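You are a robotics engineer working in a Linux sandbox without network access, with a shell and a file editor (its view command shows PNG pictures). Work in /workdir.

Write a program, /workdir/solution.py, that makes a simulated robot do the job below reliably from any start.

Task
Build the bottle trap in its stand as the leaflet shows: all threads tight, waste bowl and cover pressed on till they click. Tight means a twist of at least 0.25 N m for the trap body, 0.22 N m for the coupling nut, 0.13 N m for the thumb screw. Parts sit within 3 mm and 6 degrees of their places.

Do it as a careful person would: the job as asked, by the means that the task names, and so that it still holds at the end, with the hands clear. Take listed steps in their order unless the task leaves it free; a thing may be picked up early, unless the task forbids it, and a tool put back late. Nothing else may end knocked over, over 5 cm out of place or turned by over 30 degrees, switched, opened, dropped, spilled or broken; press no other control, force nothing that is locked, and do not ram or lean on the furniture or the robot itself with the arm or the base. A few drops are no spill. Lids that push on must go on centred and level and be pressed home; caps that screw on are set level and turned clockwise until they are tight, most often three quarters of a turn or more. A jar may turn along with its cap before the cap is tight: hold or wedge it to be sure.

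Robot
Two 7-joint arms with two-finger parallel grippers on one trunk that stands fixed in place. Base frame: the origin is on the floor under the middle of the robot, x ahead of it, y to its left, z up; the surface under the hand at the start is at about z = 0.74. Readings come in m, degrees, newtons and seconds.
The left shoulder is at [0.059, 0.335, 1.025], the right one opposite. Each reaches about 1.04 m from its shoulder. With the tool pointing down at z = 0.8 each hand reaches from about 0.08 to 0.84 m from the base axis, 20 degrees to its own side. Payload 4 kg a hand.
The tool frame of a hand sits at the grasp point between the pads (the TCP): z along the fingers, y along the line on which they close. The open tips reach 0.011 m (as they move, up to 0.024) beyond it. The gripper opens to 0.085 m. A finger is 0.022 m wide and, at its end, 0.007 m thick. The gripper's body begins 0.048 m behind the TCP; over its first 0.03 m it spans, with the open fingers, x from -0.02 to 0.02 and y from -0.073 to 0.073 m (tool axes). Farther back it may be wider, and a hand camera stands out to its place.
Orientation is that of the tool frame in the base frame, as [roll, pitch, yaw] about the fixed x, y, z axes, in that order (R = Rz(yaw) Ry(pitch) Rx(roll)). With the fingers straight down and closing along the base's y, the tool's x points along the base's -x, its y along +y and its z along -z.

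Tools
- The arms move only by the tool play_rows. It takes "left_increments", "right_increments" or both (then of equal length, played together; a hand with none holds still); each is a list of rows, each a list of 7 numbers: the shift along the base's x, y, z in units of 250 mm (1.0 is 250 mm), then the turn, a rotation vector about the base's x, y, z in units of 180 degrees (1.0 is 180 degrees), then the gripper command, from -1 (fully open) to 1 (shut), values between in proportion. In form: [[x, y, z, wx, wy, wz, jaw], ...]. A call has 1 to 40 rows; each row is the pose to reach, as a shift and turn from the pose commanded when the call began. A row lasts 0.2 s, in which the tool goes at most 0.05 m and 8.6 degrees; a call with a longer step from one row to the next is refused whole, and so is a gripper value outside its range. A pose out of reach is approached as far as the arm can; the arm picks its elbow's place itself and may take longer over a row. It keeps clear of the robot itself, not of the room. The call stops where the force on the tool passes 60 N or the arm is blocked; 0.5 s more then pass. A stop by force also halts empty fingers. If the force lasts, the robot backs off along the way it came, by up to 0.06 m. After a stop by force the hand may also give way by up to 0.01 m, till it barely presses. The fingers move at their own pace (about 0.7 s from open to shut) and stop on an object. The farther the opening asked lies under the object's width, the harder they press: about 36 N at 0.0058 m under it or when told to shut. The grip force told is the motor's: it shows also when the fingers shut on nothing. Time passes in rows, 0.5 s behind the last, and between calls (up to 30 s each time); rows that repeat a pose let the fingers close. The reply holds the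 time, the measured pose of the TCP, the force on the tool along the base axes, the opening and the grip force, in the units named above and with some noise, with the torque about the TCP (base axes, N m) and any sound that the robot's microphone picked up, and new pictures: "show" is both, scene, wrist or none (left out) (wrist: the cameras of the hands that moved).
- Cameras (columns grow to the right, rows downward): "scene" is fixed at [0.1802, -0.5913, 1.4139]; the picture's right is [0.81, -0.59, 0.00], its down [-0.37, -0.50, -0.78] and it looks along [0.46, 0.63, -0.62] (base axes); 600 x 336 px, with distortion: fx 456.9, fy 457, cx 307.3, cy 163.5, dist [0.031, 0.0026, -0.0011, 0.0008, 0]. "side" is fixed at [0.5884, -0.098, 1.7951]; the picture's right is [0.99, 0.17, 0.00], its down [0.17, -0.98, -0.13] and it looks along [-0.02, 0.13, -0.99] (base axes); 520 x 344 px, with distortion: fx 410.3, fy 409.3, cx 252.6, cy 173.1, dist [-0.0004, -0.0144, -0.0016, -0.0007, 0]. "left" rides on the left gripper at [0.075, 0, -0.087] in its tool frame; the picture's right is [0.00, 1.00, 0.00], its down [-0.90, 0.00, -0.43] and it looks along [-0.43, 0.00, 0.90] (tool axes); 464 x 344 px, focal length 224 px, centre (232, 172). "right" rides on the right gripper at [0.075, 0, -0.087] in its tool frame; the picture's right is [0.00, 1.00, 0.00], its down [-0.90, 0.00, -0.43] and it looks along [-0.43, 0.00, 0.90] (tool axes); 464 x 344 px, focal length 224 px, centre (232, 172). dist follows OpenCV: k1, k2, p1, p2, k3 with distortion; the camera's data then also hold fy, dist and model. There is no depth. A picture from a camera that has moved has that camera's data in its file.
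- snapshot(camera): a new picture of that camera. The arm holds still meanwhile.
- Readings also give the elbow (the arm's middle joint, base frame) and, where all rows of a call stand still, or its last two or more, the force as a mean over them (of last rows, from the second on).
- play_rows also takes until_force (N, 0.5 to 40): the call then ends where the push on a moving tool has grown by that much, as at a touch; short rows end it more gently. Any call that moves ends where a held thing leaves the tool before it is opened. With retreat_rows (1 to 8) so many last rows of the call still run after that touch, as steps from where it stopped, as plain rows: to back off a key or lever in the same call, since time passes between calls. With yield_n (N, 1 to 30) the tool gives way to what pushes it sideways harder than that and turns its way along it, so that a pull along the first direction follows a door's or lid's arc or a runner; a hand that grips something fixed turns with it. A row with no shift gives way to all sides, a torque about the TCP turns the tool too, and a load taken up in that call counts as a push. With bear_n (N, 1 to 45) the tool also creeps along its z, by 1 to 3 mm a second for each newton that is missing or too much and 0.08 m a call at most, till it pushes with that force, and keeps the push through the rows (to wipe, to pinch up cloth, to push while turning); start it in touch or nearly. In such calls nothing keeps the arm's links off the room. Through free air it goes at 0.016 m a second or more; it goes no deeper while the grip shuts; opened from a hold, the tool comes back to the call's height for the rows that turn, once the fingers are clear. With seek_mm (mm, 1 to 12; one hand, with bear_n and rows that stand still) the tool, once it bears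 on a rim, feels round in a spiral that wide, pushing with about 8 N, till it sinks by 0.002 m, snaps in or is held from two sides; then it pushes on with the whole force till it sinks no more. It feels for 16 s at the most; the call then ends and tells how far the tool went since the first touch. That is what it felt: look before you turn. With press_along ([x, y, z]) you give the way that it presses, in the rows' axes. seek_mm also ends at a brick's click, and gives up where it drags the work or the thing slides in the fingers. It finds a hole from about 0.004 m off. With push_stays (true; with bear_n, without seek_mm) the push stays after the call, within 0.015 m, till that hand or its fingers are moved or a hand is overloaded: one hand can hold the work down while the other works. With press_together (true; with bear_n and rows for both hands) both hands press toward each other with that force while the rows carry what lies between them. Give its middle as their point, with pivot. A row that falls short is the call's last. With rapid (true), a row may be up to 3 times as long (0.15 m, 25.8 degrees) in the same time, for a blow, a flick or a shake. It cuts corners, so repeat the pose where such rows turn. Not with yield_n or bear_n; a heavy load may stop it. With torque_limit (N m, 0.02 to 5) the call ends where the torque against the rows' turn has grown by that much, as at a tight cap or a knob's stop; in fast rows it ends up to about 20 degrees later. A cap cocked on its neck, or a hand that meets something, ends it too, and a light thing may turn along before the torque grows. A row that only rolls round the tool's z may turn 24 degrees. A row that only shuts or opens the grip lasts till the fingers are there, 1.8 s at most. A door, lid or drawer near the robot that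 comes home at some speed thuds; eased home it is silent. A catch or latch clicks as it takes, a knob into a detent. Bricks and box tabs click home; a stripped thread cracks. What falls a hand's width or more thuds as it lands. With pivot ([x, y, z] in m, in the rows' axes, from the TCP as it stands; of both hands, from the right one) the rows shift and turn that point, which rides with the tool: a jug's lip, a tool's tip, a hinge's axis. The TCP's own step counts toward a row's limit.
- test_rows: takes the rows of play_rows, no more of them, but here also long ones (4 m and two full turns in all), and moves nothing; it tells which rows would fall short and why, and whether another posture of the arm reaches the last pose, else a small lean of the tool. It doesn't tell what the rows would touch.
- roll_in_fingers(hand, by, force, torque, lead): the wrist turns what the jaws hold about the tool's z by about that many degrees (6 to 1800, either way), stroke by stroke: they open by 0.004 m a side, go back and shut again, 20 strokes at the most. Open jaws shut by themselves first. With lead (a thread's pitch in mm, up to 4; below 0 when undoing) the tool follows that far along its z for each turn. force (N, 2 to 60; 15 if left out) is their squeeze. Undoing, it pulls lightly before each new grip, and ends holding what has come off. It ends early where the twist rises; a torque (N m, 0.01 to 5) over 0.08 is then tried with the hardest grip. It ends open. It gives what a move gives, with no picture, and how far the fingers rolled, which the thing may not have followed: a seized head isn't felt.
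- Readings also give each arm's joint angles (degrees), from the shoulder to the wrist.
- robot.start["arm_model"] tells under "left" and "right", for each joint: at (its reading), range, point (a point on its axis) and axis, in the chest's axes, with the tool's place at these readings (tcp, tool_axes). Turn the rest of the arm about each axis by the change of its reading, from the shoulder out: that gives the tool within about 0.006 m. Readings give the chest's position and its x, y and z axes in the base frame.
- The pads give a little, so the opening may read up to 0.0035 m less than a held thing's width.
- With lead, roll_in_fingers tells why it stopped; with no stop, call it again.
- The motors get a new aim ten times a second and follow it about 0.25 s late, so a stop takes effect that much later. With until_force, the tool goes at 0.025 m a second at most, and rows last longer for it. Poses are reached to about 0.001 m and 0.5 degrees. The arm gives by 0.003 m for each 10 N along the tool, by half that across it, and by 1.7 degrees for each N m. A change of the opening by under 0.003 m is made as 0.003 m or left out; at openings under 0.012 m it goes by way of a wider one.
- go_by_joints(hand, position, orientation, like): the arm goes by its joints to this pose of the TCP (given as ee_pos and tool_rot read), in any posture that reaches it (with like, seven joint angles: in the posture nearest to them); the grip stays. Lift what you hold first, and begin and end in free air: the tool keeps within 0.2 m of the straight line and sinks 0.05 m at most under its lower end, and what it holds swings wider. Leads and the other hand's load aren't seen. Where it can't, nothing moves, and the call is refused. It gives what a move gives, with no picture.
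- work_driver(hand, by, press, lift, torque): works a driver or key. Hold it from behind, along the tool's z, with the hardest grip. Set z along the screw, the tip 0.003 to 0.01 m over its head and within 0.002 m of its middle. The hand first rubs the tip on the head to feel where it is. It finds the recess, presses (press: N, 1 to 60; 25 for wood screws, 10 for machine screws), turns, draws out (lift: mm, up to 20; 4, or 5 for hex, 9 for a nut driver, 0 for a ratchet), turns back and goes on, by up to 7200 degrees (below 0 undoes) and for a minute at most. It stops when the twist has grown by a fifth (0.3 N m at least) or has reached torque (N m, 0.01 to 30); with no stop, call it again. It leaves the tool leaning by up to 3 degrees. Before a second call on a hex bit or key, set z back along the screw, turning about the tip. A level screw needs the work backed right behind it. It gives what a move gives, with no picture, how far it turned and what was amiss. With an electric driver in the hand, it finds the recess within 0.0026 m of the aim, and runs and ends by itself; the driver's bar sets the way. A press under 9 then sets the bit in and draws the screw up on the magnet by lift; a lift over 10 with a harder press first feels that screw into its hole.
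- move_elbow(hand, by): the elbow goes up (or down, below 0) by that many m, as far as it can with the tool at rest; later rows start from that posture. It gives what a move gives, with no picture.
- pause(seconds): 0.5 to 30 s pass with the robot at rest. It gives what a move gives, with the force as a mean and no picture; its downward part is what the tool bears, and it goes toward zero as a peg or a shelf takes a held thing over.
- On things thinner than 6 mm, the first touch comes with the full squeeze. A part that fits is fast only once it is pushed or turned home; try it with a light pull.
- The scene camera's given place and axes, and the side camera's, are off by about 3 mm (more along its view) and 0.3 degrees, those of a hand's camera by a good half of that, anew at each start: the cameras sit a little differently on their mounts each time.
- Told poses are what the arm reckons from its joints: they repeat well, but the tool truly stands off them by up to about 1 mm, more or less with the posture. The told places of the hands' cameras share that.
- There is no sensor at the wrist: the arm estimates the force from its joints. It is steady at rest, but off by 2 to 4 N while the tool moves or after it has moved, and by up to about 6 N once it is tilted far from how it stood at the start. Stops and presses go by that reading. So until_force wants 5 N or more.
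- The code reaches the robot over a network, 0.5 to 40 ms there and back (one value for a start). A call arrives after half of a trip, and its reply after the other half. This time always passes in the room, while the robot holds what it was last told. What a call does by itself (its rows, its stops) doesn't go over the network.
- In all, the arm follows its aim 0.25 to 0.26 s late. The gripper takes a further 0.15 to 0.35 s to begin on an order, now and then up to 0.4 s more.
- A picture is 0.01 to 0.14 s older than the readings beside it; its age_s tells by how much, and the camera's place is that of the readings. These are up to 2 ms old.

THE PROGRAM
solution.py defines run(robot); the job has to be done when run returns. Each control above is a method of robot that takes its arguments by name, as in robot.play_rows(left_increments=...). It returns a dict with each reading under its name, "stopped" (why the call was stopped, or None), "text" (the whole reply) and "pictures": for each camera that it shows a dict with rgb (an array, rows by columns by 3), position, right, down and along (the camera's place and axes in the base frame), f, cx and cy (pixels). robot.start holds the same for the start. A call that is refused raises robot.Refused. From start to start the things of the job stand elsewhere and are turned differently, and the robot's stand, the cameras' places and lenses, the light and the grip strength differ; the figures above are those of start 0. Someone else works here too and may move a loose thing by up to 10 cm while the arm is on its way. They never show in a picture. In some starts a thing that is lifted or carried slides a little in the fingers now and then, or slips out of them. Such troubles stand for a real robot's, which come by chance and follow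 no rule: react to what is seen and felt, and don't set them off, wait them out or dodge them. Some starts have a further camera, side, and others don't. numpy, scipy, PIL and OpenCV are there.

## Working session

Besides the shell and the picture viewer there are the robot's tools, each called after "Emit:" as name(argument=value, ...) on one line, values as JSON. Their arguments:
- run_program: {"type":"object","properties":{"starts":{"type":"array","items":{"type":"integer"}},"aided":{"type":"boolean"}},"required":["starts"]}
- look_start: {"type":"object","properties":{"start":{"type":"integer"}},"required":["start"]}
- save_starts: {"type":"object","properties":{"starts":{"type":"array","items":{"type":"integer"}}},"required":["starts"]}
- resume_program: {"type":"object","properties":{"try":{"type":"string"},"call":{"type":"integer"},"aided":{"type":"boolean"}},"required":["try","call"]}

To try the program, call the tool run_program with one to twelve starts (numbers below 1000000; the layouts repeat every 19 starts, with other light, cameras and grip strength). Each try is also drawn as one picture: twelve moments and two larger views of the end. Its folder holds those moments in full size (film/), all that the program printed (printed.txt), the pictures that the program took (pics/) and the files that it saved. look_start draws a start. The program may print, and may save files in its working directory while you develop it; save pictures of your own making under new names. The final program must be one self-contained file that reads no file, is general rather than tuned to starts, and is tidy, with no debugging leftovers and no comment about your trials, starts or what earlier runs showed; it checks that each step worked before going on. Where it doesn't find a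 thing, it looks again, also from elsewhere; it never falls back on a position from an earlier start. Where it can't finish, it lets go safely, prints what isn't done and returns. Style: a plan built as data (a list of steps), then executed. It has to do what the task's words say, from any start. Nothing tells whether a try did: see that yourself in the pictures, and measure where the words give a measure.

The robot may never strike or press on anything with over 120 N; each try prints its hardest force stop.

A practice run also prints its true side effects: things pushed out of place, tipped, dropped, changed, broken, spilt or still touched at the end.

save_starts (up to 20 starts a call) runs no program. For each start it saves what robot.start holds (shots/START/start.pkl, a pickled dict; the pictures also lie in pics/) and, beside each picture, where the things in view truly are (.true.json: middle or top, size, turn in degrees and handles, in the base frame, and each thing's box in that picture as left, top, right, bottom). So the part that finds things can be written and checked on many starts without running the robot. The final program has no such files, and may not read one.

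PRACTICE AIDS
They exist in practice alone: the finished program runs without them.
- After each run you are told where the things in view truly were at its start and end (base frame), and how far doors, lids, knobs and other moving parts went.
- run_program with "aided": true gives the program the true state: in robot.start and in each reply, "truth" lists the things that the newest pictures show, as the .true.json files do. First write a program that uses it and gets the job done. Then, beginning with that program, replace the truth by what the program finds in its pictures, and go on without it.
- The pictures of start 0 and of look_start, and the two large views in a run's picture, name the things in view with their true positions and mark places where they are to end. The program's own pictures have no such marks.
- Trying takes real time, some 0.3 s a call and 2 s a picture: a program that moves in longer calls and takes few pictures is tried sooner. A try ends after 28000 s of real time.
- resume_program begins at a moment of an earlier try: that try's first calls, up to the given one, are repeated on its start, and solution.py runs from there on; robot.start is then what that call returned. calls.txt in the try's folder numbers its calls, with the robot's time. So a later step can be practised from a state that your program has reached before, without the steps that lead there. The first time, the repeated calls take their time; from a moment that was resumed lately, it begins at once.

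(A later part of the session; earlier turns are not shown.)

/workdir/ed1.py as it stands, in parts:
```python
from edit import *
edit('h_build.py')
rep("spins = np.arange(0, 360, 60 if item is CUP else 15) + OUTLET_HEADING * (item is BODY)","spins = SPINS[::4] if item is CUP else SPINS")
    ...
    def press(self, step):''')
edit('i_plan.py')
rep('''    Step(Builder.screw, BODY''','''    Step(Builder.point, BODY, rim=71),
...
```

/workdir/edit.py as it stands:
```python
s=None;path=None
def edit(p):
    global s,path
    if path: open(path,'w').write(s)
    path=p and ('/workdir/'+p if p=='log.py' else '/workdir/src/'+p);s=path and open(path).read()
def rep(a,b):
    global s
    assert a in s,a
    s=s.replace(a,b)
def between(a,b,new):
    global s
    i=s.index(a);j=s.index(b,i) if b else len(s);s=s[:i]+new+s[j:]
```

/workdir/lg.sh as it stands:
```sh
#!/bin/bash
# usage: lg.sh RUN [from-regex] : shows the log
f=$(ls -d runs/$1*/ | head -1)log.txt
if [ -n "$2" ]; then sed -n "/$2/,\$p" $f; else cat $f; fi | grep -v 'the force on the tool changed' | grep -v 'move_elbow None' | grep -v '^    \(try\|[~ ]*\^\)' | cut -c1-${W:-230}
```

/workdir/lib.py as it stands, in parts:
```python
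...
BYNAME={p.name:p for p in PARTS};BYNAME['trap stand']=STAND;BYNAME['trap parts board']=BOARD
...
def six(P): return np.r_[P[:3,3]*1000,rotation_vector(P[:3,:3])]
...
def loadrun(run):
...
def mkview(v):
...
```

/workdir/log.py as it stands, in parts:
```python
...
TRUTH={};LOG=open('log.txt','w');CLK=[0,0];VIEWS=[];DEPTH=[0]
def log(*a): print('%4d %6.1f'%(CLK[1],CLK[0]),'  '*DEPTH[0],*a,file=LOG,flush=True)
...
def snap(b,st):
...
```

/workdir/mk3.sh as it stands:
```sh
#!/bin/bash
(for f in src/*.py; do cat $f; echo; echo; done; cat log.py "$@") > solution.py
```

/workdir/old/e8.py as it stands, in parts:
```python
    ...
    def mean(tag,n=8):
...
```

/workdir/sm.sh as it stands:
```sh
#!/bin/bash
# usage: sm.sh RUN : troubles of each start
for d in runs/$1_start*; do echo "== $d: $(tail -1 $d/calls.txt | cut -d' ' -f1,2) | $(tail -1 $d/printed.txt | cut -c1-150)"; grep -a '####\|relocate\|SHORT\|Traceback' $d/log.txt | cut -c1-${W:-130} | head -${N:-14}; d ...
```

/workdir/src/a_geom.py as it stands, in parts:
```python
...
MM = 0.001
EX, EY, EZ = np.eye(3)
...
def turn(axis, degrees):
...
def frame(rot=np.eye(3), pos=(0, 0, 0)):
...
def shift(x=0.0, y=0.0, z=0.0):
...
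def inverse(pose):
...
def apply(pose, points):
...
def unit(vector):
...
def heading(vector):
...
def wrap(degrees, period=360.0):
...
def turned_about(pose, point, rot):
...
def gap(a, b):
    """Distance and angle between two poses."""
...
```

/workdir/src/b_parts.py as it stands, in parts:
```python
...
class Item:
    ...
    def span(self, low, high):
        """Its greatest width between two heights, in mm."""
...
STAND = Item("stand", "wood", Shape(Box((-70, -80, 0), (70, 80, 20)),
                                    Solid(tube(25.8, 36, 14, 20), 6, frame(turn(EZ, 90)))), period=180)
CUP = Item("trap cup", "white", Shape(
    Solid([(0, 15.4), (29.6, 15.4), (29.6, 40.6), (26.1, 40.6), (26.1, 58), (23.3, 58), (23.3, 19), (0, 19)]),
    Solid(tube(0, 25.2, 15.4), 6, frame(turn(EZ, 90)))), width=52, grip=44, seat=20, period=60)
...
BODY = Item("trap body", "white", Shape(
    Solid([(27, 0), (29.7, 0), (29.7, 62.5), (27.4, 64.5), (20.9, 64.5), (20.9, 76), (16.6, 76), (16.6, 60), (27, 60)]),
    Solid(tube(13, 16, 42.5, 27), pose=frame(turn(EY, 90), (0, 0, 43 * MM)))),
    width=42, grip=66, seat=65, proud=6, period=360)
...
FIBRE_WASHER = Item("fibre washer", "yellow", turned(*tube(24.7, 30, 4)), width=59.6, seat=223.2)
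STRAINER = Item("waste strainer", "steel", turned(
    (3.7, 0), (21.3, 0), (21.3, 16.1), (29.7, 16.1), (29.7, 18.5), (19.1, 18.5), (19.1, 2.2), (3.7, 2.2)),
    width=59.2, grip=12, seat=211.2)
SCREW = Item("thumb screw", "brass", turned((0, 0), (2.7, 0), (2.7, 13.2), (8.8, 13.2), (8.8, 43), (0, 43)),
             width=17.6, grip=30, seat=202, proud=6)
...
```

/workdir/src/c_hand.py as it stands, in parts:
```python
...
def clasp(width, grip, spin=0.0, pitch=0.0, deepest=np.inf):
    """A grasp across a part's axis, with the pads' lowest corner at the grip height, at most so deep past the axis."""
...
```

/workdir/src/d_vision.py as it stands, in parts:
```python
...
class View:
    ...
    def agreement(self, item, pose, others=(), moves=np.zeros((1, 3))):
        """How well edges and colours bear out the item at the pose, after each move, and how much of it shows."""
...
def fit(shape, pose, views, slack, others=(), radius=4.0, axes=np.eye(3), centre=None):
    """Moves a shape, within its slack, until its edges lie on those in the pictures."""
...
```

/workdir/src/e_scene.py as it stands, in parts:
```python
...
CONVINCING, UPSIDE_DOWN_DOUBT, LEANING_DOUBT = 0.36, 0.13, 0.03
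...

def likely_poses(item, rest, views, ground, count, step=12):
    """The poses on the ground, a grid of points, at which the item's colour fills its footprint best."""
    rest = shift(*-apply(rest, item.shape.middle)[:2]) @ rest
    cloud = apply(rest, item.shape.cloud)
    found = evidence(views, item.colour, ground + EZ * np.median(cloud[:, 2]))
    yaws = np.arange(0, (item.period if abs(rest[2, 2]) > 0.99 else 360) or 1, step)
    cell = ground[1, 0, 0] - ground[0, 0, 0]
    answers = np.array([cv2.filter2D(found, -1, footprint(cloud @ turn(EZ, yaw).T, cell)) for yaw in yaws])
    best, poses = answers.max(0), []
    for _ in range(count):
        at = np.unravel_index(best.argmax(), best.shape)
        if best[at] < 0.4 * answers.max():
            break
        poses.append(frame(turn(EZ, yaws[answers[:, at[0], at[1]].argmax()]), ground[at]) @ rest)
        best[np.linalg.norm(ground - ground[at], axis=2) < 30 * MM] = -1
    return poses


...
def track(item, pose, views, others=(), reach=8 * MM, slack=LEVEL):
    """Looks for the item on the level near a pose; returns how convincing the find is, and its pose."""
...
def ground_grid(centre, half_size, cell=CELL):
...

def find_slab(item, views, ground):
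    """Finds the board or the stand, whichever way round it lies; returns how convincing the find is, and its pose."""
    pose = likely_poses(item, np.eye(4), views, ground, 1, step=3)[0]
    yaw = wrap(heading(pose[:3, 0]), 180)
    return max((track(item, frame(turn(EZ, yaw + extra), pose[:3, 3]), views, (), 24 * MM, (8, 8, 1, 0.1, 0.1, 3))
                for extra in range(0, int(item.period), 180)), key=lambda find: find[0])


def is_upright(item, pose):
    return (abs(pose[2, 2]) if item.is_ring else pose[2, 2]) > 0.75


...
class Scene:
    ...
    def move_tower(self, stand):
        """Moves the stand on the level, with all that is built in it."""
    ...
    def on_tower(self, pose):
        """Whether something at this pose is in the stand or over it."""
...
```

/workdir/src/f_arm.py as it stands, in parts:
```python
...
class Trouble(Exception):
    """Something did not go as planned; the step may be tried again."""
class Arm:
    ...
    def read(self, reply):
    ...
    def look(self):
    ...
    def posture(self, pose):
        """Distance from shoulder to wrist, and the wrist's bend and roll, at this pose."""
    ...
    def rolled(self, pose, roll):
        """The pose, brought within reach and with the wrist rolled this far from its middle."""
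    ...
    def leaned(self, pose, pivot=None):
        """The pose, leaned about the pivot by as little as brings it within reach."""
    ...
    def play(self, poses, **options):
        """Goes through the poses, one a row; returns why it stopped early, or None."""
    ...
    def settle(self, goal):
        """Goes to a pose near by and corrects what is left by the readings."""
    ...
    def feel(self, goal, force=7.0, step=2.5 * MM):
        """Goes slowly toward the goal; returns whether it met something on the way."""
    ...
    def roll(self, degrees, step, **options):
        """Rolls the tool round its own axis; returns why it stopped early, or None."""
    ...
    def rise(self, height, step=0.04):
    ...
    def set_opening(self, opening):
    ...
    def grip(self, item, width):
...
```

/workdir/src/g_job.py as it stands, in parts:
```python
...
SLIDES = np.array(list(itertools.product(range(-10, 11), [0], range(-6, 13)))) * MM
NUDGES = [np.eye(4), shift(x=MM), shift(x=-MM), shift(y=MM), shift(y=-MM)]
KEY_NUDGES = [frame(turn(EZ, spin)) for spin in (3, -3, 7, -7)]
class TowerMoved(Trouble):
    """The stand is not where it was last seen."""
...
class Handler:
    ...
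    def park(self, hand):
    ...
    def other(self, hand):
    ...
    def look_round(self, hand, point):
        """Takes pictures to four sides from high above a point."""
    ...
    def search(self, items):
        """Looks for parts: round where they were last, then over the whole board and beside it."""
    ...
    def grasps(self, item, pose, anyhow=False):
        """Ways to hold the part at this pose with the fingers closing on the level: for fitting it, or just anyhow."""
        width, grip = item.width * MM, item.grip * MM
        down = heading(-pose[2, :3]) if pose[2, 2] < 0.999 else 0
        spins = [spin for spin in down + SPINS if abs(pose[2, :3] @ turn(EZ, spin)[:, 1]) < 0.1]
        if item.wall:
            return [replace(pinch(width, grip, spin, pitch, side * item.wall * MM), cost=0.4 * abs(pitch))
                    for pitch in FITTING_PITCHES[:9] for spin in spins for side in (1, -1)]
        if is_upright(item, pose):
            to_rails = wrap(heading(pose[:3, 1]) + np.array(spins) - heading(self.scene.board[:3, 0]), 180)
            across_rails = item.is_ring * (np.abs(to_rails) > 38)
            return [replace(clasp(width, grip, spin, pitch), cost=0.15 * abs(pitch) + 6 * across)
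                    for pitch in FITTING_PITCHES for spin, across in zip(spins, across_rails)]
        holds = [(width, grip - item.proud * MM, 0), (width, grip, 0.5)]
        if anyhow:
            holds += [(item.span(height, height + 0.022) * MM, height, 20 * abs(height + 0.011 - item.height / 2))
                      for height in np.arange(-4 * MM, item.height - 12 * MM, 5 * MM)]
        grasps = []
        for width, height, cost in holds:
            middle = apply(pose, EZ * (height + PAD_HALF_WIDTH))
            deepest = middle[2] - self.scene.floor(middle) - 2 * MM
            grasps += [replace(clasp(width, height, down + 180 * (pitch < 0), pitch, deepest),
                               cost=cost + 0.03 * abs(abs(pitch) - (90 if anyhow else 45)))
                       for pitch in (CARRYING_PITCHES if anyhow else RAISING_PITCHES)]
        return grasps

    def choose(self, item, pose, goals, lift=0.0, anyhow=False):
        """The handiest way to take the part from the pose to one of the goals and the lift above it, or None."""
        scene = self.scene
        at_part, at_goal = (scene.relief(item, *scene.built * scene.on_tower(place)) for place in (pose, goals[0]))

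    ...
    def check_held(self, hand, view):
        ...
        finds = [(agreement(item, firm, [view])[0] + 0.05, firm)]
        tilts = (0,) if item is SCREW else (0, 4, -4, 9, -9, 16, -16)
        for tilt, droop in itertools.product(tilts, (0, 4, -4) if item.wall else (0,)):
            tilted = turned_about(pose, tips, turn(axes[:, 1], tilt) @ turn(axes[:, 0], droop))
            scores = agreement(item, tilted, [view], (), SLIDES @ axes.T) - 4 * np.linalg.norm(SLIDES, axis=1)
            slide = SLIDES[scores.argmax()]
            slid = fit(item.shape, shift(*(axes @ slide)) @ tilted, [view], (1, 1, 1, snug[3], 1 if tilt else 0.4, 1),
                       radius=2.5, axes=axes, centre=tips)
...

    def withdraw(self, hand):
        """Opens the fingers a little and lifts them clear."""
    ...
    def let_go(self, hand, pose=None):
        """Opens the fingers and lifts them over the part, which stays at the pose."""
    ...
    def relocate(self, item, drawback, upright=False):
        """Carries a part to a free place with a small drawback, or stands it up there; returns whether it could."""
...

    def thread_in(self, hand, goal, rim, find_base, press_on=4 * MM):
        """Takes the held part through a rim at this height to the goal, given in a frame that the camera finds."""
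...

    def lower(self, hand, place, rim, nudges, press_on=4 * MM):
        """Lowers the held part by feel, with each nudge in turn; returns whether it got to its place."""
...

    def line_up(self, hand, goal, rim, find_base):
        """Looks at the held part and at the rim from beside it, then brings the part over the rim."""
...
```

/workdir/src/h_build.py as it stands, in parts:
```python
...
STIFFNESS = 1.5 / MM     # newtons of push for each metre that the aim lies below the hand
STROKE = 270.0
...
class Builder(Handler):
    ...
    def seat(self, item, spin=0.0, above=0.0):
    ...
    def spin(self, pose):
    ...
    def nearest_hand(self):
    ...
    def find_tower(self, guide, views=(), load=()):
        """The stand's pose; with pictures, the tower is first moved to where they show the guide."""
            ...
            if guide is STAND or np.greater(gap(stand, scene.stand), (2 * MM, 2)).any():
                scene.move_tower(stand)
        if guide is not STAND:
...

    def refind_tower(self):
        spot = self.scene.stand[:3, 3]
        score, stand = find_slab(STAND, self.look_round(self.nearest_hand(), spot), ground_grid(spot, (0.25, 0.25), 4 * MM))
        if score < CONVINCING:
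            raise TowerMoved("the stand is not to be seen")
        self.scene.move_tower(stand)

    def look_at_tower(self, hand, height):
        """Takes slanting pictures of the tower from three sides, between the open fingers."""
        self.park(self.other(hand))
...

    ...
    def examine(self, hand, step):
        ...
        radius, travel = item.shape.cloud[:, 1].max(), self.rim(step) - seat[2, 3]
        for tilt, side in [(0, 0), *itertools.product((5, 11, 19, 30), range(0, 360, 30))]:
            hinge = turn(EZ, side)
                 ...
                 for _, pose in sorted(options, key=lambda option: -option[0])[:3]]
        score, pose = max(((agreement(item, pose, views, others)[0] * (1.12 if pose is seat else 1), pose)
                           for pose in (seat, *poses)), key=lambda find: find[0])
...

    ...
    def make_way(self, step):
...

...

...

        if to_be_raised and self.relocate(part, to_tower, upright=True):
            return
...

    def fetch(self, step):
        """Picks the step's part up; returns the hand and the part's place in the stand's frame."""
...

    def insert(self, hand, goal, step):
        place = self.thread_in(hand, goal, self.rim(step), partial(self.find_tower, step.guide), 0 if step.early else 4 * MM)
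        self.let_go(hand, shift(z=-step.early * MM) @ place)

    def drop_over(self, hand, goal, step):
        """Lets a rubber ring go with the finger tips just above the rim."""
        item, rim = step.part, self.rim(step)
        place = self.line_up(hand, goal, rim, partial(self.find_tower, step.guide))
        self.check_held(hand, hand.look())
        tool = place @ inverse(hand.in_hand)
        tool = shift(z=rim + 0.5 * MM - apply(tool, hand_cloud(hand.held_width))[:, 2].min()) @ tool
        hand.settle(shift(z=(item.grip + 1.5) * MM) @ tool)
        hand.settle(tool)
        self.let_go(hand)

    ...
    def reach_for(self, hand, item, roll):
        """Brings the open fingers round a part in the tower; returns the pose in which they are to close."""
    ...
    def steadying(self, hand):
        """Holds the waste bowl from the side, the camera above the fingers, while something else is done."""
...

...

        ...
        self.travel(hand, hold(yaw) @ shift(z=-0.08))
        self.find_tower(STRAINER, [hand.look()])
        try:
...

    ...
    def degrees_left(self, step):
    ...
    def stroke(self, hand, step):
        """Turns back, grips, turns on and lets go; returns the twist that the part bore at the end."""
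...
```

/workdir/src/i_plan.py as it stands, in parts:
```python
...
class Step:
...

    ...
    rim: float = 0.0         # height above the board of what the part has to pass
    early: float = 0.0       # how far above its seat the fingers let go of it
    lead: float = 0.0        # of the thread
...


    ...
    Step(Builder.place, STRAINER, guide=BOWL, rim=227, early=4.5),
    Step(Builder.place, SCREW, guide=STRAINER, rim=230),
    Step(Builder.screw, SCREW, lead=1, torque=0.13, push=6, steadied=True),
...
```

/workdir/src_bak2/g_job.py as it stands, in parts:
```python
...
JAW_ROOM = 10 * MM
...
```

```bash
cd /workdir && python3 - <<'E'
from edit import *
edit('e_scene.py')
between('def find_slab(','def is_upright','''def find_slab(item, views, ground, load=()):
    """Finds the board or the stand, with its load, whichever way round it lies; returns the score and the pose."""
    poses = [frame(turn(EZ, wrap(heading(pose[:3, 0]), 180) + extra), pose[:3, 3])
             for pose in likely_poses(item, np.eye(4), views, ground, 4 if load else 1, step=3, apart=0.1)
             for extra in range(0, int(item.period), 180)]
    return max((track(item, pose, views, [(shape, pose @ place) for shape, place in load], 24 * MM, (8, 8, 1, 0.1, 0.1, 3))
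                for pose in poses), key=lambda find: find[0])


''')
rep('def likely_poses(item, rest, views, ground, count, step=12):','def likely_poses(item, rest, views, ground, count, step=12, apart=0.03):')
rep("axis=2) < 30 * MM] = -1","axis=2) < apart] = -1")
edit('h_build.py')
between('    def refind_tower','    def look_at_tower','''    def refind_tower(self):
        scene, spot = self.scene, self.scene.stand[:3, 3]
        load = [(item.shape, inverse(scene.stand) @ scene.poses[item]) for item in scene.built]
        score, stand = find_slab(STAND, self.look_round(self.nearest_hand(), spot), ground_grid(spot, (0.2, 0.2), 4 * MM), load)
        if score < CONVINCING:
            raise TowerMoved("the stand is not to be seen")
        scene.move_tower(stand @ frame(turn(EZ, 180 * round(wrap(self.spin(stand)) / 180))))

''')
rep("self.find_tower(STRAINER, [hand.look()])","self.find_tower(FIBRE_WASHER, [hand.look()])")
edit(None)
E
cat > w3.py <<'E'
from lib import *
V=loadrun('055_start9')
for a,b in ((967,986),(986,1005)):
  vs=[v for v in V if a<v['call']<b];views=[mkview(v) for v in vs]
  st=vs[0]['stand'];load=[(BYNAME[n].shape,inverse(st)@p) for n,p in vs[0]['poses'].items() if n!='waste cover']
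  t=time.time();sc,P=find_slab(STAND,views,ground_grid(st[:3,3]+(0.05,0.05,0),(0.2,0.2),4*MM),load);print(sc,six(P),six(st),time.time()-t)
E
python3 w3.py; for s in 4 5 6 9; do W=110 ./lg.sh 055_start$s | grep -a -A12 'screw ==== \(trap\|coupl\)' | grep -a 'stroke' | grep -v 'twist 0.00' | cut -c1-50; done
```

```text
0.7662138733273425 [587.103   0.57  755.396   0.009   0.007  -0.103] [587.923   0.584 755.73    0.      0.     -0.279] 0.8536903858184814
0.7676744368201761 [587.056   0.704 755.346   0.004   0.005  -0.094] [587.923   0.584 755.73    0.      0.     -0.279] 0.715580940246582
 404  581.9    stroke: twist 0.62 left 0 r [636.3 
 421  596.9    stroke: twist 0.42 left 0 r [637.5 
 679  940.1    stroke: twist 0.67 left 0 r [636.9 
 702  961.8    stroke: twist 0.50 left 0 r [637.8 
 361  547.1    stroke: twist 0.67 left 0 r [636.8 
 377  565.7    stroke: twist 0.76 left 0 r [637.1 
 654  919.4    stroke: twist 0.43 left 0 r [638.4 
 677  941.1    stroke: twist 0.36 left 0 r [638.1 
 411  604.5    stroke: twist 0.78 left 0 l [587.4 
 428  619.6    stroke: twist 0.54 left 0 l [586.9 
 672  920.6    stroke: twist 0.43 left 0 l [588.2 
 690  936.8    stroke: twist 0.60 left 0 l [588.1 
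 332  481.4    stroke: twist 0.65 left 0 r [587.7 
 350  498.8    stroke: twist 0.60 left 0 r [587.9 
 627  850.5    stroke: twist 0.52 left 0 r [587.4 
 645  867.4    stroke: twist 0.60 left 0 r [586.8 
```

```bash
cd /workdir && python3 - <<'E'
from edit import *
edit('h_build.py')
rep("        scene.move_tower(stand @ frame(turn(EZ, 180 * round(wrap(self.spin(stand)) / 180))))","        scene.move_tower(stand)")
between("        for tilt, side in [(0, 0), *itertools.product((5, 11, 19, 30)","        score, pose = max(((agreement","""        for tilt, side in [(0, 0), *itertools.product((5, 11, 19, 30, 42), range(0, 360, 30))]:
            hinge = turn(EZ, side)
            pose = seat @ turned_about(np.eye(4), radius * hinge[:, 0], turn(hinge[:, 1], tilt))
            moves = np.array([seat[:3, :3] @ hinge @ (aside * MM, 0, up) for aside in ((-8, -4, 0, 4) if tilt > 15 else (0,))
                              for up in np.arange(0, max(travel - radius * np.radians(tilt), 0) + 3 * MM, 2 * MM)])
            scores = agreement(item, pose, views, others, moves)
            options.append((scores.max() + 0.05 * (tilt == 0), shift(*moves[scores.argmax()]) @ pose))
        poses = [fit(item.shape, pose, views, (1.5, 1.5, 2, 3, 3, 3), others)
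                 for _, pose in sorted(options, key=lambda option: -option[0])[:3]]
""")
between("        if to_be_raised and self.relocate(part, to_tower, upright=True):","    def fetch","""        def distance(item):
            return np.linalg.norm(apply(scene.poses[item], item.shape.samples) - spot, axis=1).min()

        if to_be_raised and self.relocate(part, to_tower, upright=True):
            return
        if self.relocate(part, to_its_foot if to_be_raised else to_tower):
            return
        if not scene.on_tower(scene.poses[part]):
            self.search([part])
            if np.greater(gap(scene.poses[part], self.last_seen[part]), (3 * MM, np.inf)).any():
                return
        for item in sorted((item for item in scene.poses if item is not part and item not in scene.built), key=distance):
            if distance(item) < 0.15 and self.relocate(
                    item, lambda place: 0 if np.linalg.norm(place[:3, 3] - spot) > 0.19 else np.inf):
                return
        raise Trouble(f"no hand can get at the {part.name}")

""")
rep("if np.greater(gap(scene.poses[part], self.last_seen[part]), (3 * MM, np.inf)).any():","if np.linalg.norm(scene.poses[part][:3, 3] - spot) > 3 * MM:")
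between("    def insert(self","    def drop_over",'''    def insert(self, hand, goal, step):
        """Takes the held part to its place and lets go; where it sticks, it is lined up anew, then nudged about."""
        item, rim, find_base = step.part, self.rim(step), partial(self.find_tower, step.guide)
        for nudges in (NUDGES[:1], NUDGES[:1], KEY_NUDGES * (item is CUP) + NUDGES[1:5], NUDGES[5:]):
            place, mouth = self.line_up(hand, goal, rim, find_base), rim
            if step.ledge:
                mouth = self.scene.stand[2, 3] + step.ledge * MM
                self.gauge(hand, place, mouth)
            if self.lower(hand, place, mouth, nudges, 0 if step.early else 4 * MM):
                return self.let_go(hand, frame(turn(EZ, heading(hand.load[:3, 0])), place[:3, 3] - step.early * MM * EZ))
            hand.rise(rim + 8 * MM - hand.load[2, 3], 0.01)
        raise Trouble(f"the {item.name} does not go in")

''')
edit('g_job.py')
between("    def thread_in(","    def lower(",'''    def gauge(self, hand, place, ledge):
        """Touches the ledge beside a hole with the held part, which tells how far it sticks out of the fingers."""
        tool = shift(z=ledge - place[2, 3]) @ place @ shift(x=6 * MM) @ inverse(hand.in_hand)
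        hand.settle(hand.leaned(shift(z=15 * MM) @ tool))
        if not hand.feel(shift(z=-8 * MM) @ tool, 6, 1.5 * MM):
            raise Trouble(f"the {hand.held.name} does not reach down as far as it should")
        hand.in_hand = hand.in_hand @ shift(z=ledge - hand.load[2, 3])
        hand.rise(3 * MM)

''')
rep("def lower(self, hand, place, rim, nudges, press_on=4 * MM):","def lower(self, hand, place, rim, nudges, press_on):")
rep("NUDGES = [np.eye(4), shift(x=MM), shift(x=-MM), shift(y=MM), shift(y=-MM)]","""NUDGES = [np.eye(4)] + [shift(*size * MM * turn(EZ, side)[:, 0]) for size, step in ((1, 90), (2, 45))
                        for side in range(0, 360, step)]""")
rep("""        tilts = (0,) if item is SCREW else (0, 4, -4, 9, -9, 16, -16)
""","""        tilts, slides = (0, 4, -4, 9, -9, 16, -16), SLIDES @ axes.T
        if item is SCREW:
            tilts, slides = (0,), slides[np.abs(slides @ unit(tips - view.eye)) < MM]
""")
rep("""            scores = agreement(item, tilted, [view], (), SLIDES @ axes.T) - 4 * np.linalg.norm(SLIDES, axis=1)
            slide = SLIDES[scores.argmax()]
            slid = fit(item.shape, shift(*(axes @ slide)) @ tilted,""","""            slide = slides[np.argmax(agreement(item, tilted, [view], (), slides) - 4 * np.linalg.norm(slides, axis=1))]
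            slid = fit(item.shape, shift(*slide) @ tilted,""")
between("        if is_upright(item, pose):\n            to_rails","        for width, height, cost in holds:","""        grasps = []
        if is_upright(item, pose):
            to_rails = wrap(heading(pose[:3, 1]) + np.array(spins) - heading(self.scene.board[:3, 0]), 180)
            across_rails = item.is_ring * (np.abs(to_rails) > 38)
            grasps = [replace(clasp(width, grip, spin, pitch), cost=0.15 * abs(pitch) + 6 * across)
                      for pitch in FITTING_PITCHES for spin, across in zip(spins, across_rails)]
        if item.is_ring or pose[2, 2] > 0.97:
            return grasps
        holds = [(width, grip - item.proud * MM, 0), (width, grip, 0.5)]
        if anyhow:
            holds += [(item.span(height, height + 0.022) * MM, height, 20 * abs(height + 0.011 - item.height / 2))
                      for height in np.arange(-4 * MM, item.height - 12 * MM, 5 * MM)]
""")
edit('i_plan.py')
rep("    early: float","    ledge: float = 0.0       # and of the ledge round its hole, where that lies deeper\n    early: float")
rep("guide=STRAINER, rim=230)","guide=STRAINER, rim=230, ledge=213.4)")
edit(None)
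E
cat > y1.py <<'E'
ATTEMPTS=4
def tyaw(hand,*names):
    o=hand.robot.snapshot(camera='scene')
    return [TRUTH[n]['yaw'] for n in names]
def exp_screw(self,step):
    snap(self,step);log('screw ====',step.part.name)
    hand=self.nearest_hand();oth=self.other(hand);item=step.part;scene=self.scene
    self.park(oth)
    names=[item.name,'waste bowl' if item is SCREW else 'trap cup' if item is BODY else 'trap body']
    with self.steadying(oth) if step.steadied else nullcontext():
        self.reach_for(hand,item,-STROKE/2);log('start yaw',tyaw(hand,*names))
        while self.degrees_left(step)>STROKE+60: self.stroke(hand,step)
        def begin(roll=-STROKE/2):
            start=hand.rolled(scene.poses[item]@clasp(item.width*MM,item.grip*MM).tool,roll)
            hand.roll(roll-hand.posture(hand.aim)[2],20);hand.settle(start)
        def bear(share): hand.play([shift(z=-share*step.push/STIFFNESS)@hand.pose]*2)
        def steps(n,d):
            out=[]
            for i in range(n):
                hand.play([hand.aim@frame(turn(EZ,d))]);out.append((hand.torque[2],oth.torque[2]))
            return np.array(out)
        def show(tag,o): log(tag,'mean %.3f sd %.3f oth %.3f'%(o[:,0].mean(),o[:,0].std(),o[:,1].mean()),o[:,0],'F',hand.force,tyaw(hand,*names))
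        left=self.degrees_left(step);begin();hand.grip(item,item.width*MM);bear(0.3);hand.roll(left-90,20);hand.play([hand.pose]);hand.set_opening(item.width*MM+JAW_ROOM)
        scene.poses[item]=self.seat(item,self.spin(scene.poses[item])-(left-90),90/360*step.lead)
        begin();show('free',steps(8,2));hand.grip(item,item.width*MM);bear(1)
        base=None
        for k in range(22):
            o=steps(4,2);show('at %d'%(-90+8*(k+1)),o);base=o[:,0].mean() if base is None else base
            if o[:,0].mean()-base>2.2*step.torque: break
        hand.play([hand.pose]);hand.set_opening(item.width*MM+JAW_ROOM);show('free',steps(8,2))
        scene.poses[item]=self.seat(item,self.spin(scene.poses[item])-105)
        if item is SCREW:
            for d,n,b in ((2,20,1),(8,12,1),(20,8,1),(8,12,0),(8,12,3)):
                begin();show('free',steps(8,2));hand.grip(item,item.width*MM);bear(b);show('slip %d bear %d'%(d,b),steps(n,d));hand.play([hand.pose]);hand.set_opening(item.width*MM+JAW_ROOM);show('free',steps(8,2))
            for tq in (0.1,0.13,0.16,0.2,0.25,0.3):
                begin(0);o=hand.robot.roll_in_fingers(hand=hand.side,by=120,force=60,torque=tq,lead=1);hand.read(o);hand.aim=hand.pose
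                log('rif',tq,[l for l in o['text'].split('\n') if not l.startswith(('clock','left','right','chest','truth'))],tyaw(hand,*names))
    self.withdraw(hand)
exp_screw.__name__='screw'
PLAN=[replace(st,skill=exp_screw) if st.lead else st for st in PLAN]
E
./mk3.sh y1.py && python3 -c "import solution"
```

```text
(no output)
```

Emit:
run_program(starts=[1,3,9], aided=true)

```text
start 1: the program ran to its end; ended at 2081 s after 1711 calls; force stops 0; side effects: none; picture: runs/056_start1/film.png
truly, at the start (base frame, m): trap cup middle [0.459, -0.011, 0.785], turned -23.0 degrees; hair sieve middle [0.491, 0.117, 0.78], turned 179.0 degrees; cup seal middle [0.641, 0.131, 0.765], turned -90.0 degrees; dip pipe middle [0.547, 0.255, 0.819], turned 146.0 degrees; pipe washer middle [0.461, 0.221, 0.766], turned -90.0 degrees; slip ring middle [0.461, 0.306, 0.765], turned -90.0 degrees; waste gasket middle [0.551, -0.129, 0.765], turned -90.0 degrees; fibre washer middle [0.641, -0.129, 0.765], turned -90.0 degrees; waste strainer middle [0.487, -0.256, 0.765], turned -54.0 degrees; trap body middle [0.641, 0.241, 0.794], turned 90.0 degrees; coupling nut middle [0.641, 0.339, 0.77], turned 60.0 degrees; waste bowl middle [0.461, -0.129, 0.78], turned -90.0 degrees; thumb screw middle [0.662, -0.206, 0.765], turned 86.0 degrees; waste cover middle [0.632, -0.294, 0.765], turned -53.0 degrees; trap stand middle [0.586, 0.001, 0.773], turned -90.0 degrees; trap parts board middle [0.546, 0.001, 0.759], turned -90.0 degrees
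truly, at the end (base frame, m): trap cup middle [0.587, 0.001, 0.805], turned -31.0 degrees; hair sieve middle [0.588, 0.001, 0.819], turned 180.0 degrees; cup seal middle [0.587, 0.001, 0.818], turned -90.0 degrees; dip pipe middle [0.587, 0.001, 0.888], turned 129.0 degrees; pipe washer middle [0.587, 0.001, 0.903], turned -116.0 degrees; slip ring middle [0.588, 0.001, 0.909], turned -62.0 degrees; waste gasket middle [0.587, 0.001, 0.976], turned -90.0 degrees; fibre washer middle [0.588, 0.001, 0.981], turned -148.0 degrees; waste strainer middle [0.588, 0.001, 0.976], turned -55.0 degrees; trap body middle [0.588, -0.019, 0.859], turned -88.0 degrees; coupling nut middle [0.587, 0.001, 0.901], turned 14.0 degrees; waste bowl middle [0.587, 0.001, 0.958], turned -88.0 degrees; thumb screw middle [0.587, 0.001, 0.979], turned -155.0 degrees; waste cover middle [0.663, -0.234, 0.765], turned 177.0 degrees; brown mailer left front ear middle [0.42, -0.561, 0.741], turned to -0.0 degrees (shut 90.0, open 0.0); brown mailer left inner wall middle [0.509, -0.483, 0.741], turned to 0.0 degrees (shut 90.0, open 0.0)
truly, parts that move: brown mailer left inner wall turns from 90 (shut) to 0 (open) degrees: 0 at the start, 0 to 0 on the way, 0 at the end; brown mailer left front ear turns from 90 (shut) to 0 (open) degrees: -0 at the start, -0 to -0 on the way, -0 at the end
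Stopped: no hand can get at the waste cover. Not done: place the waste cover, press the waste cover

start 3: the program ran to its end; ended at 2048 s after 1757 calls; force stops 0; side effects: none; picture: runs/056_start3/film.png
truly, at the start (base frame, m): trap cup middle [0.511, 0.081, 0.785], turned -90.0 degrees; hair sieve middle [0.586, 0.11, 0.78], turned -15.0 degrees; cup seal middle [0.691, 0.081, 0.765], turned -90.0 degrees; dip pipe middle [0.601, 0.171, 0.819], turned -90.0 degrees; pipe washer middle [0.511, 0.171, 0.766], turned -90.0 degrees; slip ring middle [0.511, 0.256, 0.765], turned -90.0 degrees; waste gasket middle [0.601, -0.179, 0.765], turned -90.0 degrees; fibre washer middle [0.691, -0.179, 0.765], turned -90.0 degrees; waste strainer middle [0.526, -0.265, 0.765], turned -136.0 degrees; trap body middle [0.679, 0.189, 0.781], turned -93.0 degrees; coupling nut middle [0.686, 0.299, 0.77], turned -109.0 degrees; waste bowl middle [0.685, -0.343, 0.78], turned 93.0 degrees; thumb screw middle [0.53, -0.153, 0.765], turned -88.0 degrees; waste cover middle [0.537, -0.365, 0.765], turned -23.0 degrees; trap stand middle [0.636, -0.049, 0.773], turned -90.0 degrees; trap parts board middle [0.596, -0.049, 0.759], turned -90.0 degrees
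truly, at the end (base frame, m): trap cup middle [0.636, -0.049, 0.805], turned -92.0 degrees; hair sieve middle [0.637, -0.048, 0.819], turned -30.0 degrees; cup seal middle [0.636, -0.048, 0.818], turned -108.0 degrees; dip pipe middle [0.636, -0.049, 0.888], turned -103.0 degrees; pipe washer middle [0.636, -0.048, 0.903], turned -112.0 degrees; slip ring middle [0.636, -0.048, 0.909], turned -62.0 degrees; waste gasket middle [0.635, -0.049, 0.976], turned -90.0 degrees; fibre washer middle [0.636, -0.049, 0.981], turned -145.0 degrees; waste strainer middle [0.635, -0.049, 0.976], turned -138.0 degrees; trap body middle [0.636, -0.069, 0.859], turned -89.0 degrees; coupling nut middle [0.636, -0.049, 0.901], turned -152.0 degrees; waste bowl middle [0.636, -0.049, 0.958], turned 125.0 degrees; thumb screw middle [0.636, -0.049, 0.979], turned 127.0 degrees; waste cover middle [0.636, -0.049, 0.999], turned 7.0 degrees; brown mailer left front ear middle [0.47, -0.611, 0.741], turned to -0.0 degrees (shut 90.0, open 0.0); brown mailer left inner wall middle [0.559, -0.533, 0.741], turned to 0.0 degrees (shut 90.0, open 0.0)
truly, parts that move: brown mailer left inner wall turns from 90 (shut) to 0 (open) degrees: 0 at the start, 0 to 0 on the way, 0 at the end; brown mailer left front ear turns from 90 (shut) to 0 (open) degrees: -0 at the start, -0 to -0 on the way, -0 at the end
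The bottle trap is built.

start 9: the program ran to its end; ended at 1865 s after 1604 calls; force stops 0; side effects: none; picture: runs/056_start9/film.png
truly, at the start (base frame, m): trap cup middle [0.461, 0.131, 0.785], turned -90.0 degrees; hair sieve middle [0.454, 0.034, 0.78], turned -23.0 degrees; cup seal middle [0.641, 0.131, 0.765], turned -90.0 degrees; dip pipe middle [0.63, 0.334, 0.819], turned 134.0 degrees; pipe washer middle [0.461, 0.221, 0.766], turned -90.0 degrees; slip ring middle [0.461, 0.306, 0.765], turned -90.0 degrees; waste gasket middle [0.551, -0.129, 0.765], turned -90.0 degrees; fibre washer middle [0.641, -0.129, 0.765], turned -90.0 degrees; waste strainer middle [0.477, -0.217, 0.765], turned 134.0 degrees; trap body middle [0.641, 0.241, 0.794], turned 90.0 degrees; coupling nut middle [0.551, 0.306, 0.77], turned -90.0 degrees; waste bowl middle [0.459, -0.087, 0.78], turned -21.0 degrees; thumb screw middle [0.586, -0.302, 0.765], turned -118.0 degrees; waste cover middle [0.652, -0.279, 0.765], turned 11.0 degrees; trap stand middle [0.586, 0.001, 0.773], turned -90.0 degrees; trap parts board middle [0.546, 0.001, 0.759], turned -90.0 degrees
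truly, at the end (base frame, m): trap cup middle [0.588, 0.001, 0.805], turned -92.0 degrees; hair sieve middle [0.589, 0.0, 0.819], turned -25.0 degrees; cup seal middle [0.588, 0.001, 0.818], turned -96.0 degrees; dip pipe middle [0.588, 0.0, 0.888], turned 100.0 degrees; pipe washer middle [0.588, 0.0, 0.903], turned -120.0 degrees; slip ring middle [0.588, 0.0, 0.909], turned 180.0 degrees; waste gasket middle [0.588, 0.0, 0.976], turned -92.0 degrees; fibre washer middle [0.588, 0.0, 0.981], turned -145.0 degrees; waste strainer middle [0.588, 0.0, 0.976], turned 134.0 degrees; trap body middle [0.589, -0.019, 0.859], turned -88.0 degrees; coupling nut middle [0.588, 0.001, 0.901], turned -171.0 degrees; waste bowl middle [0.588, 0.0, 0.958], turned -21.0 degrees; thumb screw middle [0.588, 0.0, 0.979], turned 157.0 degrees; waste cover middle [0.588, 0.0, 0.999], turned 41.0 degrees; brown mailer left front ear middle [0.419, -0.561, 0.741], turned to -0.0 degrees (shut 90.0, open 0.0); brown mailer left inner wall middle [0.508, -0.483, 0.741], turned to 0.0 degrees (shut 90.0, open 0.0)
truly, parts that move: brown mailer left inner wall turns from 90 (shut) to 0 (open) degrees: 0 at the start, 0 to 0 on the way, 0 at the end; brown mailer left front ear turns from 90 (shut) to 0 (open) degrees: -0 at the start, -0 to -0 on the way, -0 at the end
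The bottle trap is built.
```

```bash
cd /workdir; ./sm.sh 056; for s in 3; do grep -a 'screw ====\|start yaw\| free \| at -\?[0-9]* mean\|slip [0-9]\|rif ' runs/056_start$s/log.txt | sed 's/^ *[0-9]* *[0-9.]* *//; s/ F \[[^]]*\]//; s/mean //' | cut -c1-190; done
```

```text
== runs/056_start1: 1711 2080.9 | Stopped: no hand can get at the waste cover. Not done: place the waste cover, press the waste cover
 166  258.0  recover #### Misplaced('the cup seal does not sit right')
 220  332.5      SHORT l [640.9 220.9 874.2] F[-1.4  0.5  0.1] T[-0.07 -0.11  0.  ] w 30.9 g 0 near 3 4 [641.  221.1 874.2] gap [0
 220  332.5  recover #### Trouble('the left hand did not arrive (stopped in row 4 (left hand): the held thing left the tool; the c
 266  399.9    SHORT l [622.6 189.8 991.8] F[-0.5  1.7  0.3] T[-0.07  0.06 -0.06] w 0.0 g 20 near 7 44 [622.5 187.8 991.1] gap [2.
 266  399.9  recover #### Trouble('the left hand did not arrive (stopped in row 8 (left hand): the held thing left the tool; the c
1642 1887.8    SHORT r [ 585.4 -159.8 1049. ] F[-0.1 -1.   1.4] T[ 0.05 -0.11 -0.19] w 0.0 g 19 near 8 14 [ 585.7 -161.2 1049.4] g
1642 1887.8  recover #### Trouble('the right hand did not arrive (stopped in row 10 (right hand): the held thing left the tool; th
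1661 1916.1    relocate ('waste cover', {'upright': True})
1661 1916.1    relocate ('waste cover', {})
1674 1963.3  recover #### Trouble('no hand can get at the waste cover')
1677 1969.5    relocate ('waste cover', {'upright': True})
1677 1969.5    relocate ('waste cover', {})
1691 2019.5  recover #### Trouble('no hand can get at the waste cover')
1694 2025.1    relocate ('waste cover', {'upright': True})
== runs/056_start3: 1757 2048.3 | The bottle trap is built.
 180  271.3  recover #### Misplaced('the cup seal does not sit right')
 203  311.2    relocate ('trap body', {'upright': True})
 203  311.2    relocate ('trap body', {})
 249  384.8    relocate ('trap body', {'upright': True})
1055 1293.3    relocate ('thumb screw', {})
== runs/056_start9: 1604 1865.5 | The bottle trap is built.
 162  239.2  recover #### Misplaced('the cup seal does not sit right')
 539  687.8  recover #### Trouble('moved: coupling nut')
 936 1109.0    relocate ('thumb screw', {})
screw ==== trap body
start yaw [-74.0, -90.0]
free 0.086 sd 0.058 oth -0.130 [ 0.1   0.1   0.11  0.11 -0.01 -0.01  0.14  0.15] [17.0, -92.0]
at -82 0.160 sd 0.032 oth -0.130 [0.14 0.12 0.18 0.2 ] [11.0, -91.0]
at -74 0.190 sd 0.021 oth -0.130 [0.17 0.22 0.2  0.17] [3.0, -91.0]
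at -66 0.195 sd 0.046 oth -0.130 [0.15 0.27 0.17 0.19] [-5.0, -91.0]
at -58 0.135 sd 0.052 oth -0.130 [0.19 0.16 0.14 0.05] [-13.0, -91.0]
at -50 0.130 sd 0.041 oth -0.130 [0.06 0.16 0.14 0.16] [-21.0, -91.0]
at -42 0.140 sd 0.034 oth -0.130 [0.1  0.15 0.12 0.19] [-28.0, -91.0]
at -34 0.193 sd 0.043 oth -0.130 [0.23 0.22 0.2  0.12] [-36.0, -90.0]
at -26 0.185 sd 0.042 oth -0.130 [0.23 0.22 0.13 0.16] [-44.0, -90.0]
at -18 0.133 sd 0.028 oth -0.130 [0.11 0.18 0.12 0.12] [-52.0, -90.0]
at -10 0.150 sd 0.035 oth -0.130 [0.21 0.12 0.13 0.14] [-60.0, -90.0]
at -2 0.120 sd 0.084 oth -0.130 [0.04 0.1  0.26 0.08] [-68.0, -90.0]
at 6 0.170 sd 0.029 oth -0.130 [0.18 0.19 0.12 0.19] [-76.0, -90.0]
at 14 0.260 sd 0.114 oth -0.130 [0.24 0.11 0.26 0.43] [-83.0, -93.0]
at 22 0.703 sd 0.116 oth -0.130 [0.53 0.67 0.77 0.84] [-87.0, -93.0]
at 30 1.137 sd 0.058 oth -0.130 [1.04 1.16 1.19 1.16] [-91.0, -94.0]
free 0.151 sd 0.049 oth -0.130 [0.24 0.15 0.14 0.14 0.16 0.07 0.2  0.11] [-90.0, -93.0]
screw ==== coupling nut
start yaw [-138.0, -89.0]
free 0.166 sd 0.058 oth -0.090 [0.23 0.13 0.24 0.22 0.17 0.17 0.08 0.09] [-48.0, -90.0]
at -82 0.160 sd 0.031 oth -0.090 [0.19 0.18 0.16 0.11] [-56.0, -90.0]
at -74 0.185 sd 0.049 oth -0.090 [0.1  0.22 0.21 0.21] [-64.0, -90.0]
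at -66 0.188 sd 0.054 oth -0.090 [0.25 0.2  0.1  0.2 ] [-72.0, -91.0]
at -58 0.115 sd 0.048 oth -0.090 [0.15 0.09 0.05 0.17] [-79.0, -91.0]
at -50 0.220 sd 0.061 oth -0.090 [0.21 0.13 0.24 0.3 ] [-87.0, -91.0]
at -42 0.175 sd 0.036 oth -0.090 [0.2  0.22 0.13 0.15] [-96.0, -91.0]
at -34 0.107 sd 0.033 oth -0.090 [0.09 0.07 0.16 0.11] [-103.0, -91.0]
at -26 0.168 sd 0.038 oth -0.090 [0.16 0.13 0.15 0.23] [-111.0, -91.0]
at -18 0.173 sd 0.066 oth -0.090 [0.2  0.08 0.15 0.26] [-119.0, -91.0]
at -10 0.272 sd 0.114 oth -0.090 [0.17 0.15 0.41 0.36] [-127.0, -91.0]
at -2 0.203 sd 0.052 oth -0.090 [0.19 0.17 0.16 0.29] [-135.0, -91.0]
at 6 0.320 sd 0.096 oth -0.090 [0.23 0.22 0.43 0.4 ] [-142.0, -91.0]
at 14 0.498 sd 0.085 oth -0.090 [0.49 0.38 0.5  0.62] [-149.0, -91.0]
at 22 0.810 sd 0.039 oth -0.090 [0.8  0.76 0.81 0.87] [-155.0, -92.0]
free 0.165 sd 0.053 oth -0.090 [0.15 0.1  0.15 0.21 0.23 0.24 0.15 0.09] [-155.0, -91.0]
screw ==== thumb screw
start yaw [175.0, 124.0]
free 0.211 sd 0.056 oth -0.290 [0.23 0.16 0.25 0.26 0.28 0.23 0.1  0.18] [-95.0, 124.0]
at -82 0.212 sd 0.048 oth -0.290 [0.25 0.23 0.24 0.13] [-102.0, 124.0]
at -74 0.165 sd 0.023 oth -0.290 [0.13 0.19 0.18 0.16] [-110.0, 124.0]
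at -66 0.188 sd 0.033 oth -0.290 [0.16 0.21 0.15 0.23] [-117.0, 124.0]
at -58 0.253 sd 0.037 oth -0.290 [0.2  0.24 0.27 0.3 ] [-124.0, 124.0]
at -50 0.265 sd 0.022 oth -0.290 [0.24 0.3  0.26 0.26] [-132.0, 124.0]
at -42 0.273 sd 0.066 oth -0.290 [0.27 0.38 0.21 0.23] [-139.0, 124.0]
at -34 0.250 sd 0.007 oth -0.290 [0.25 0.25 0.24 0.26] [-147.0, 124.0]
at -26 0.275 sd 0.069 oth -0.290 [0.18 0.24 0.35 0.33] [-154.0, 124.0]
at -18 0.285 sd 0.034 oth -0.290 [0.25 0.34 0.28 0.27] [-161.0, 124.0]
at -10 0.273 sd 0.051 oth -0.290 [0.28 0.35 0.25 0.21] [-168.0, 124.0]
at -2 0.250 sd 0.019 oth -0.290 [0.28 0.25 0.23 0.24] [-175.0, 124.0]
at 6 0.302 sd 0.049 oth -0.290 [0.24 0.27 0.36 0.34] [178.0, 124.0]
at 14 0.375 sd 0.059 oth -0.290 [0.41 0.45 0.34 0.3 ] [175.0, 124.0]
at 22 0.380 sd 0.047 oth -0.290 [0.34 0.37 0.46 0.35] [175.0, 124.0]
at 30 0.298 sd 0.027 oth -0.290 [0.27 0.28 0.3  0.34] [174.0, 124.0]
at 38 0.332 sd 0.034 oth -0.290 [0.35 0.3  0.38 0.3 ] [172.0, 124.0]
at 46 0.250 sd 0.016 oth -0.290 [0.23 0.27 0.26 0.24] [171.0, 124.0]
at 54 0.228 sd 0.085 oth -0.290 [0.17 0.12 0.3  0.32] [171.0, 124.0]
at 62 0.380 sd 0.059 oth -0.290 [0.48 0.33 0.36 0.35] [169.0, 124.0]
at 70 0.367 sd 0.048 oth -0.290 [0.39 0.43 0.35 0.3 ] [168.0, 124.0]
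at 78 0.205 sd 0.046 oth -0.290 [0.15 0.17 0.25 0.25] [168.0, 124.0]
at 86 0.318 sd 0.054 oth -0.290 [0.28 0.25 0.37 0.37] [166.0, 124.0]
free 0.205 sd 0.090 oth -0.290 [0.35 0.29 0.28 0.15 0.17 0.08 0.22 0.1 ] [166.0, 124.0]
free 0.195 sd 0.069 oth -0.290 [0.13 0.24 0.26 0.1  0.15 0.16 0.2  0.32] [166.0, 125.0]
slip 2 bear 1 0.304 sd 0.086 oth -0.290 [0.32 0.35 0.28 0.23 0.1  0.2  0.34 0.34 0.33 0.4  0.39 0.32 0.46 0.36 0.28 0.37 0.14 0.26 0.25 0.36] [162.0, 124.0]
free 0.190 sd 0.056 oth -0.290 [0.19 0.12 0.08 0.26 0.23 0.21 0.22 0.21] [163.0, 125.0]
free 0.151 sd 0.052 oth -0.290 [0.12 0.17 0.12 0.17 0.17 0.13 0.07 0.26] [163.0, 125.0]
slip 8 bear 1 0.318 sd 0.056 oth -0.290 [0.32 0.38 0.36 0.19 0.4  0.34 0.3  0.29 0.36 0.25 0.29 0.34] [160.0, 124.0]
free 0.149 sd 0.072 oth -0.290 [0.22 0.19 0.21 0.13 0.17 0.2  0.06 0.01] [160.0, 125.0]
free 0.154 sd 0.050 oth -0.290 [0.1  0.12 0.13 0.14 0.24 0.18 0.1  0.22] [160.0, 125.0]
slip 20 bear 1 0.351 sd 0.069 oth -0.290 [0.34 0.35 0.24 0.35 0.26 0.44 0.39 0.44] [158.0, 124.0]
free 0.184 sd 0.073 oth -0.290 [0.07 0.15 0.21 0.24 0.3  0.24 0.16 0.1 ] [158.0, 125.0]
free 0.184 sd 0.046 oth -0.290 [0.19 0.21 0.28 0.19 0.15 0.17 0.11 0.17] [158.0, 125.0]
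slip 8 bear 0 0.303 sd 0.091 oth -0.290 [0.4  0.11 0.32 0.35 0.26 0.36 0.26 0.32 0.23 0.29 0.25 0.49] [156.0, 124.0]
free 0.193 sd 0.029 oth -0.290 [0.17 0.2  0.19 0.25 0.17 0.15 0.19 0.22] [156.0, 125.0]
free 0.191 sd 0.043 oth -0.290 [0.21 0.12 0.16 0.21 0.15 0.2  0.27 0.21] [156.0, 125.0]
slip 8 bear 3 0.363 sd 0.043 oth -0.290 [0.42 0.31 0.43 0.41 0.32 0.38 0.33 0.36 0.38 0.29 0.38 0.35] [127.0, 124.0]
free 0.241 sd 0.068 oth -0.290 [0.22 0.28 0.25 0.24 0.37 0.25 0.11 0.21] [128.0, 125.0]
rif 0.1 ['fingers rolled: 1.0', 'strokes: 2', 'stopped: the twist at the wrist rose to the torque asked for'] [128.0, 125.0]
rif 0.13 ['fingers rolled: 2.0', 'strokes: 2', 'stopped: the twist at the wrist rose to the torque asked for'] [128.0, 125.0]
rif 0.16 ['fingers rolled: 2.0', 'strokes: 2', 'stopped: the twist at the wrist rose to the torque asked for'] [128.0, 125.0]
rif 0.2 ['fingers rolled: 2.0', 'strokes: 2', 'stopped: the twist at the wrist rose to the torque asked for'] [128.0, 125.0]
rif 0.25 ['fingers rolled: 120.0', 'strokes: 2'] [127.0, 125.0]
rif 0.3 ['fingers rolled: 120.0', 'strokes: 3'] [126.0, 125.0]
```

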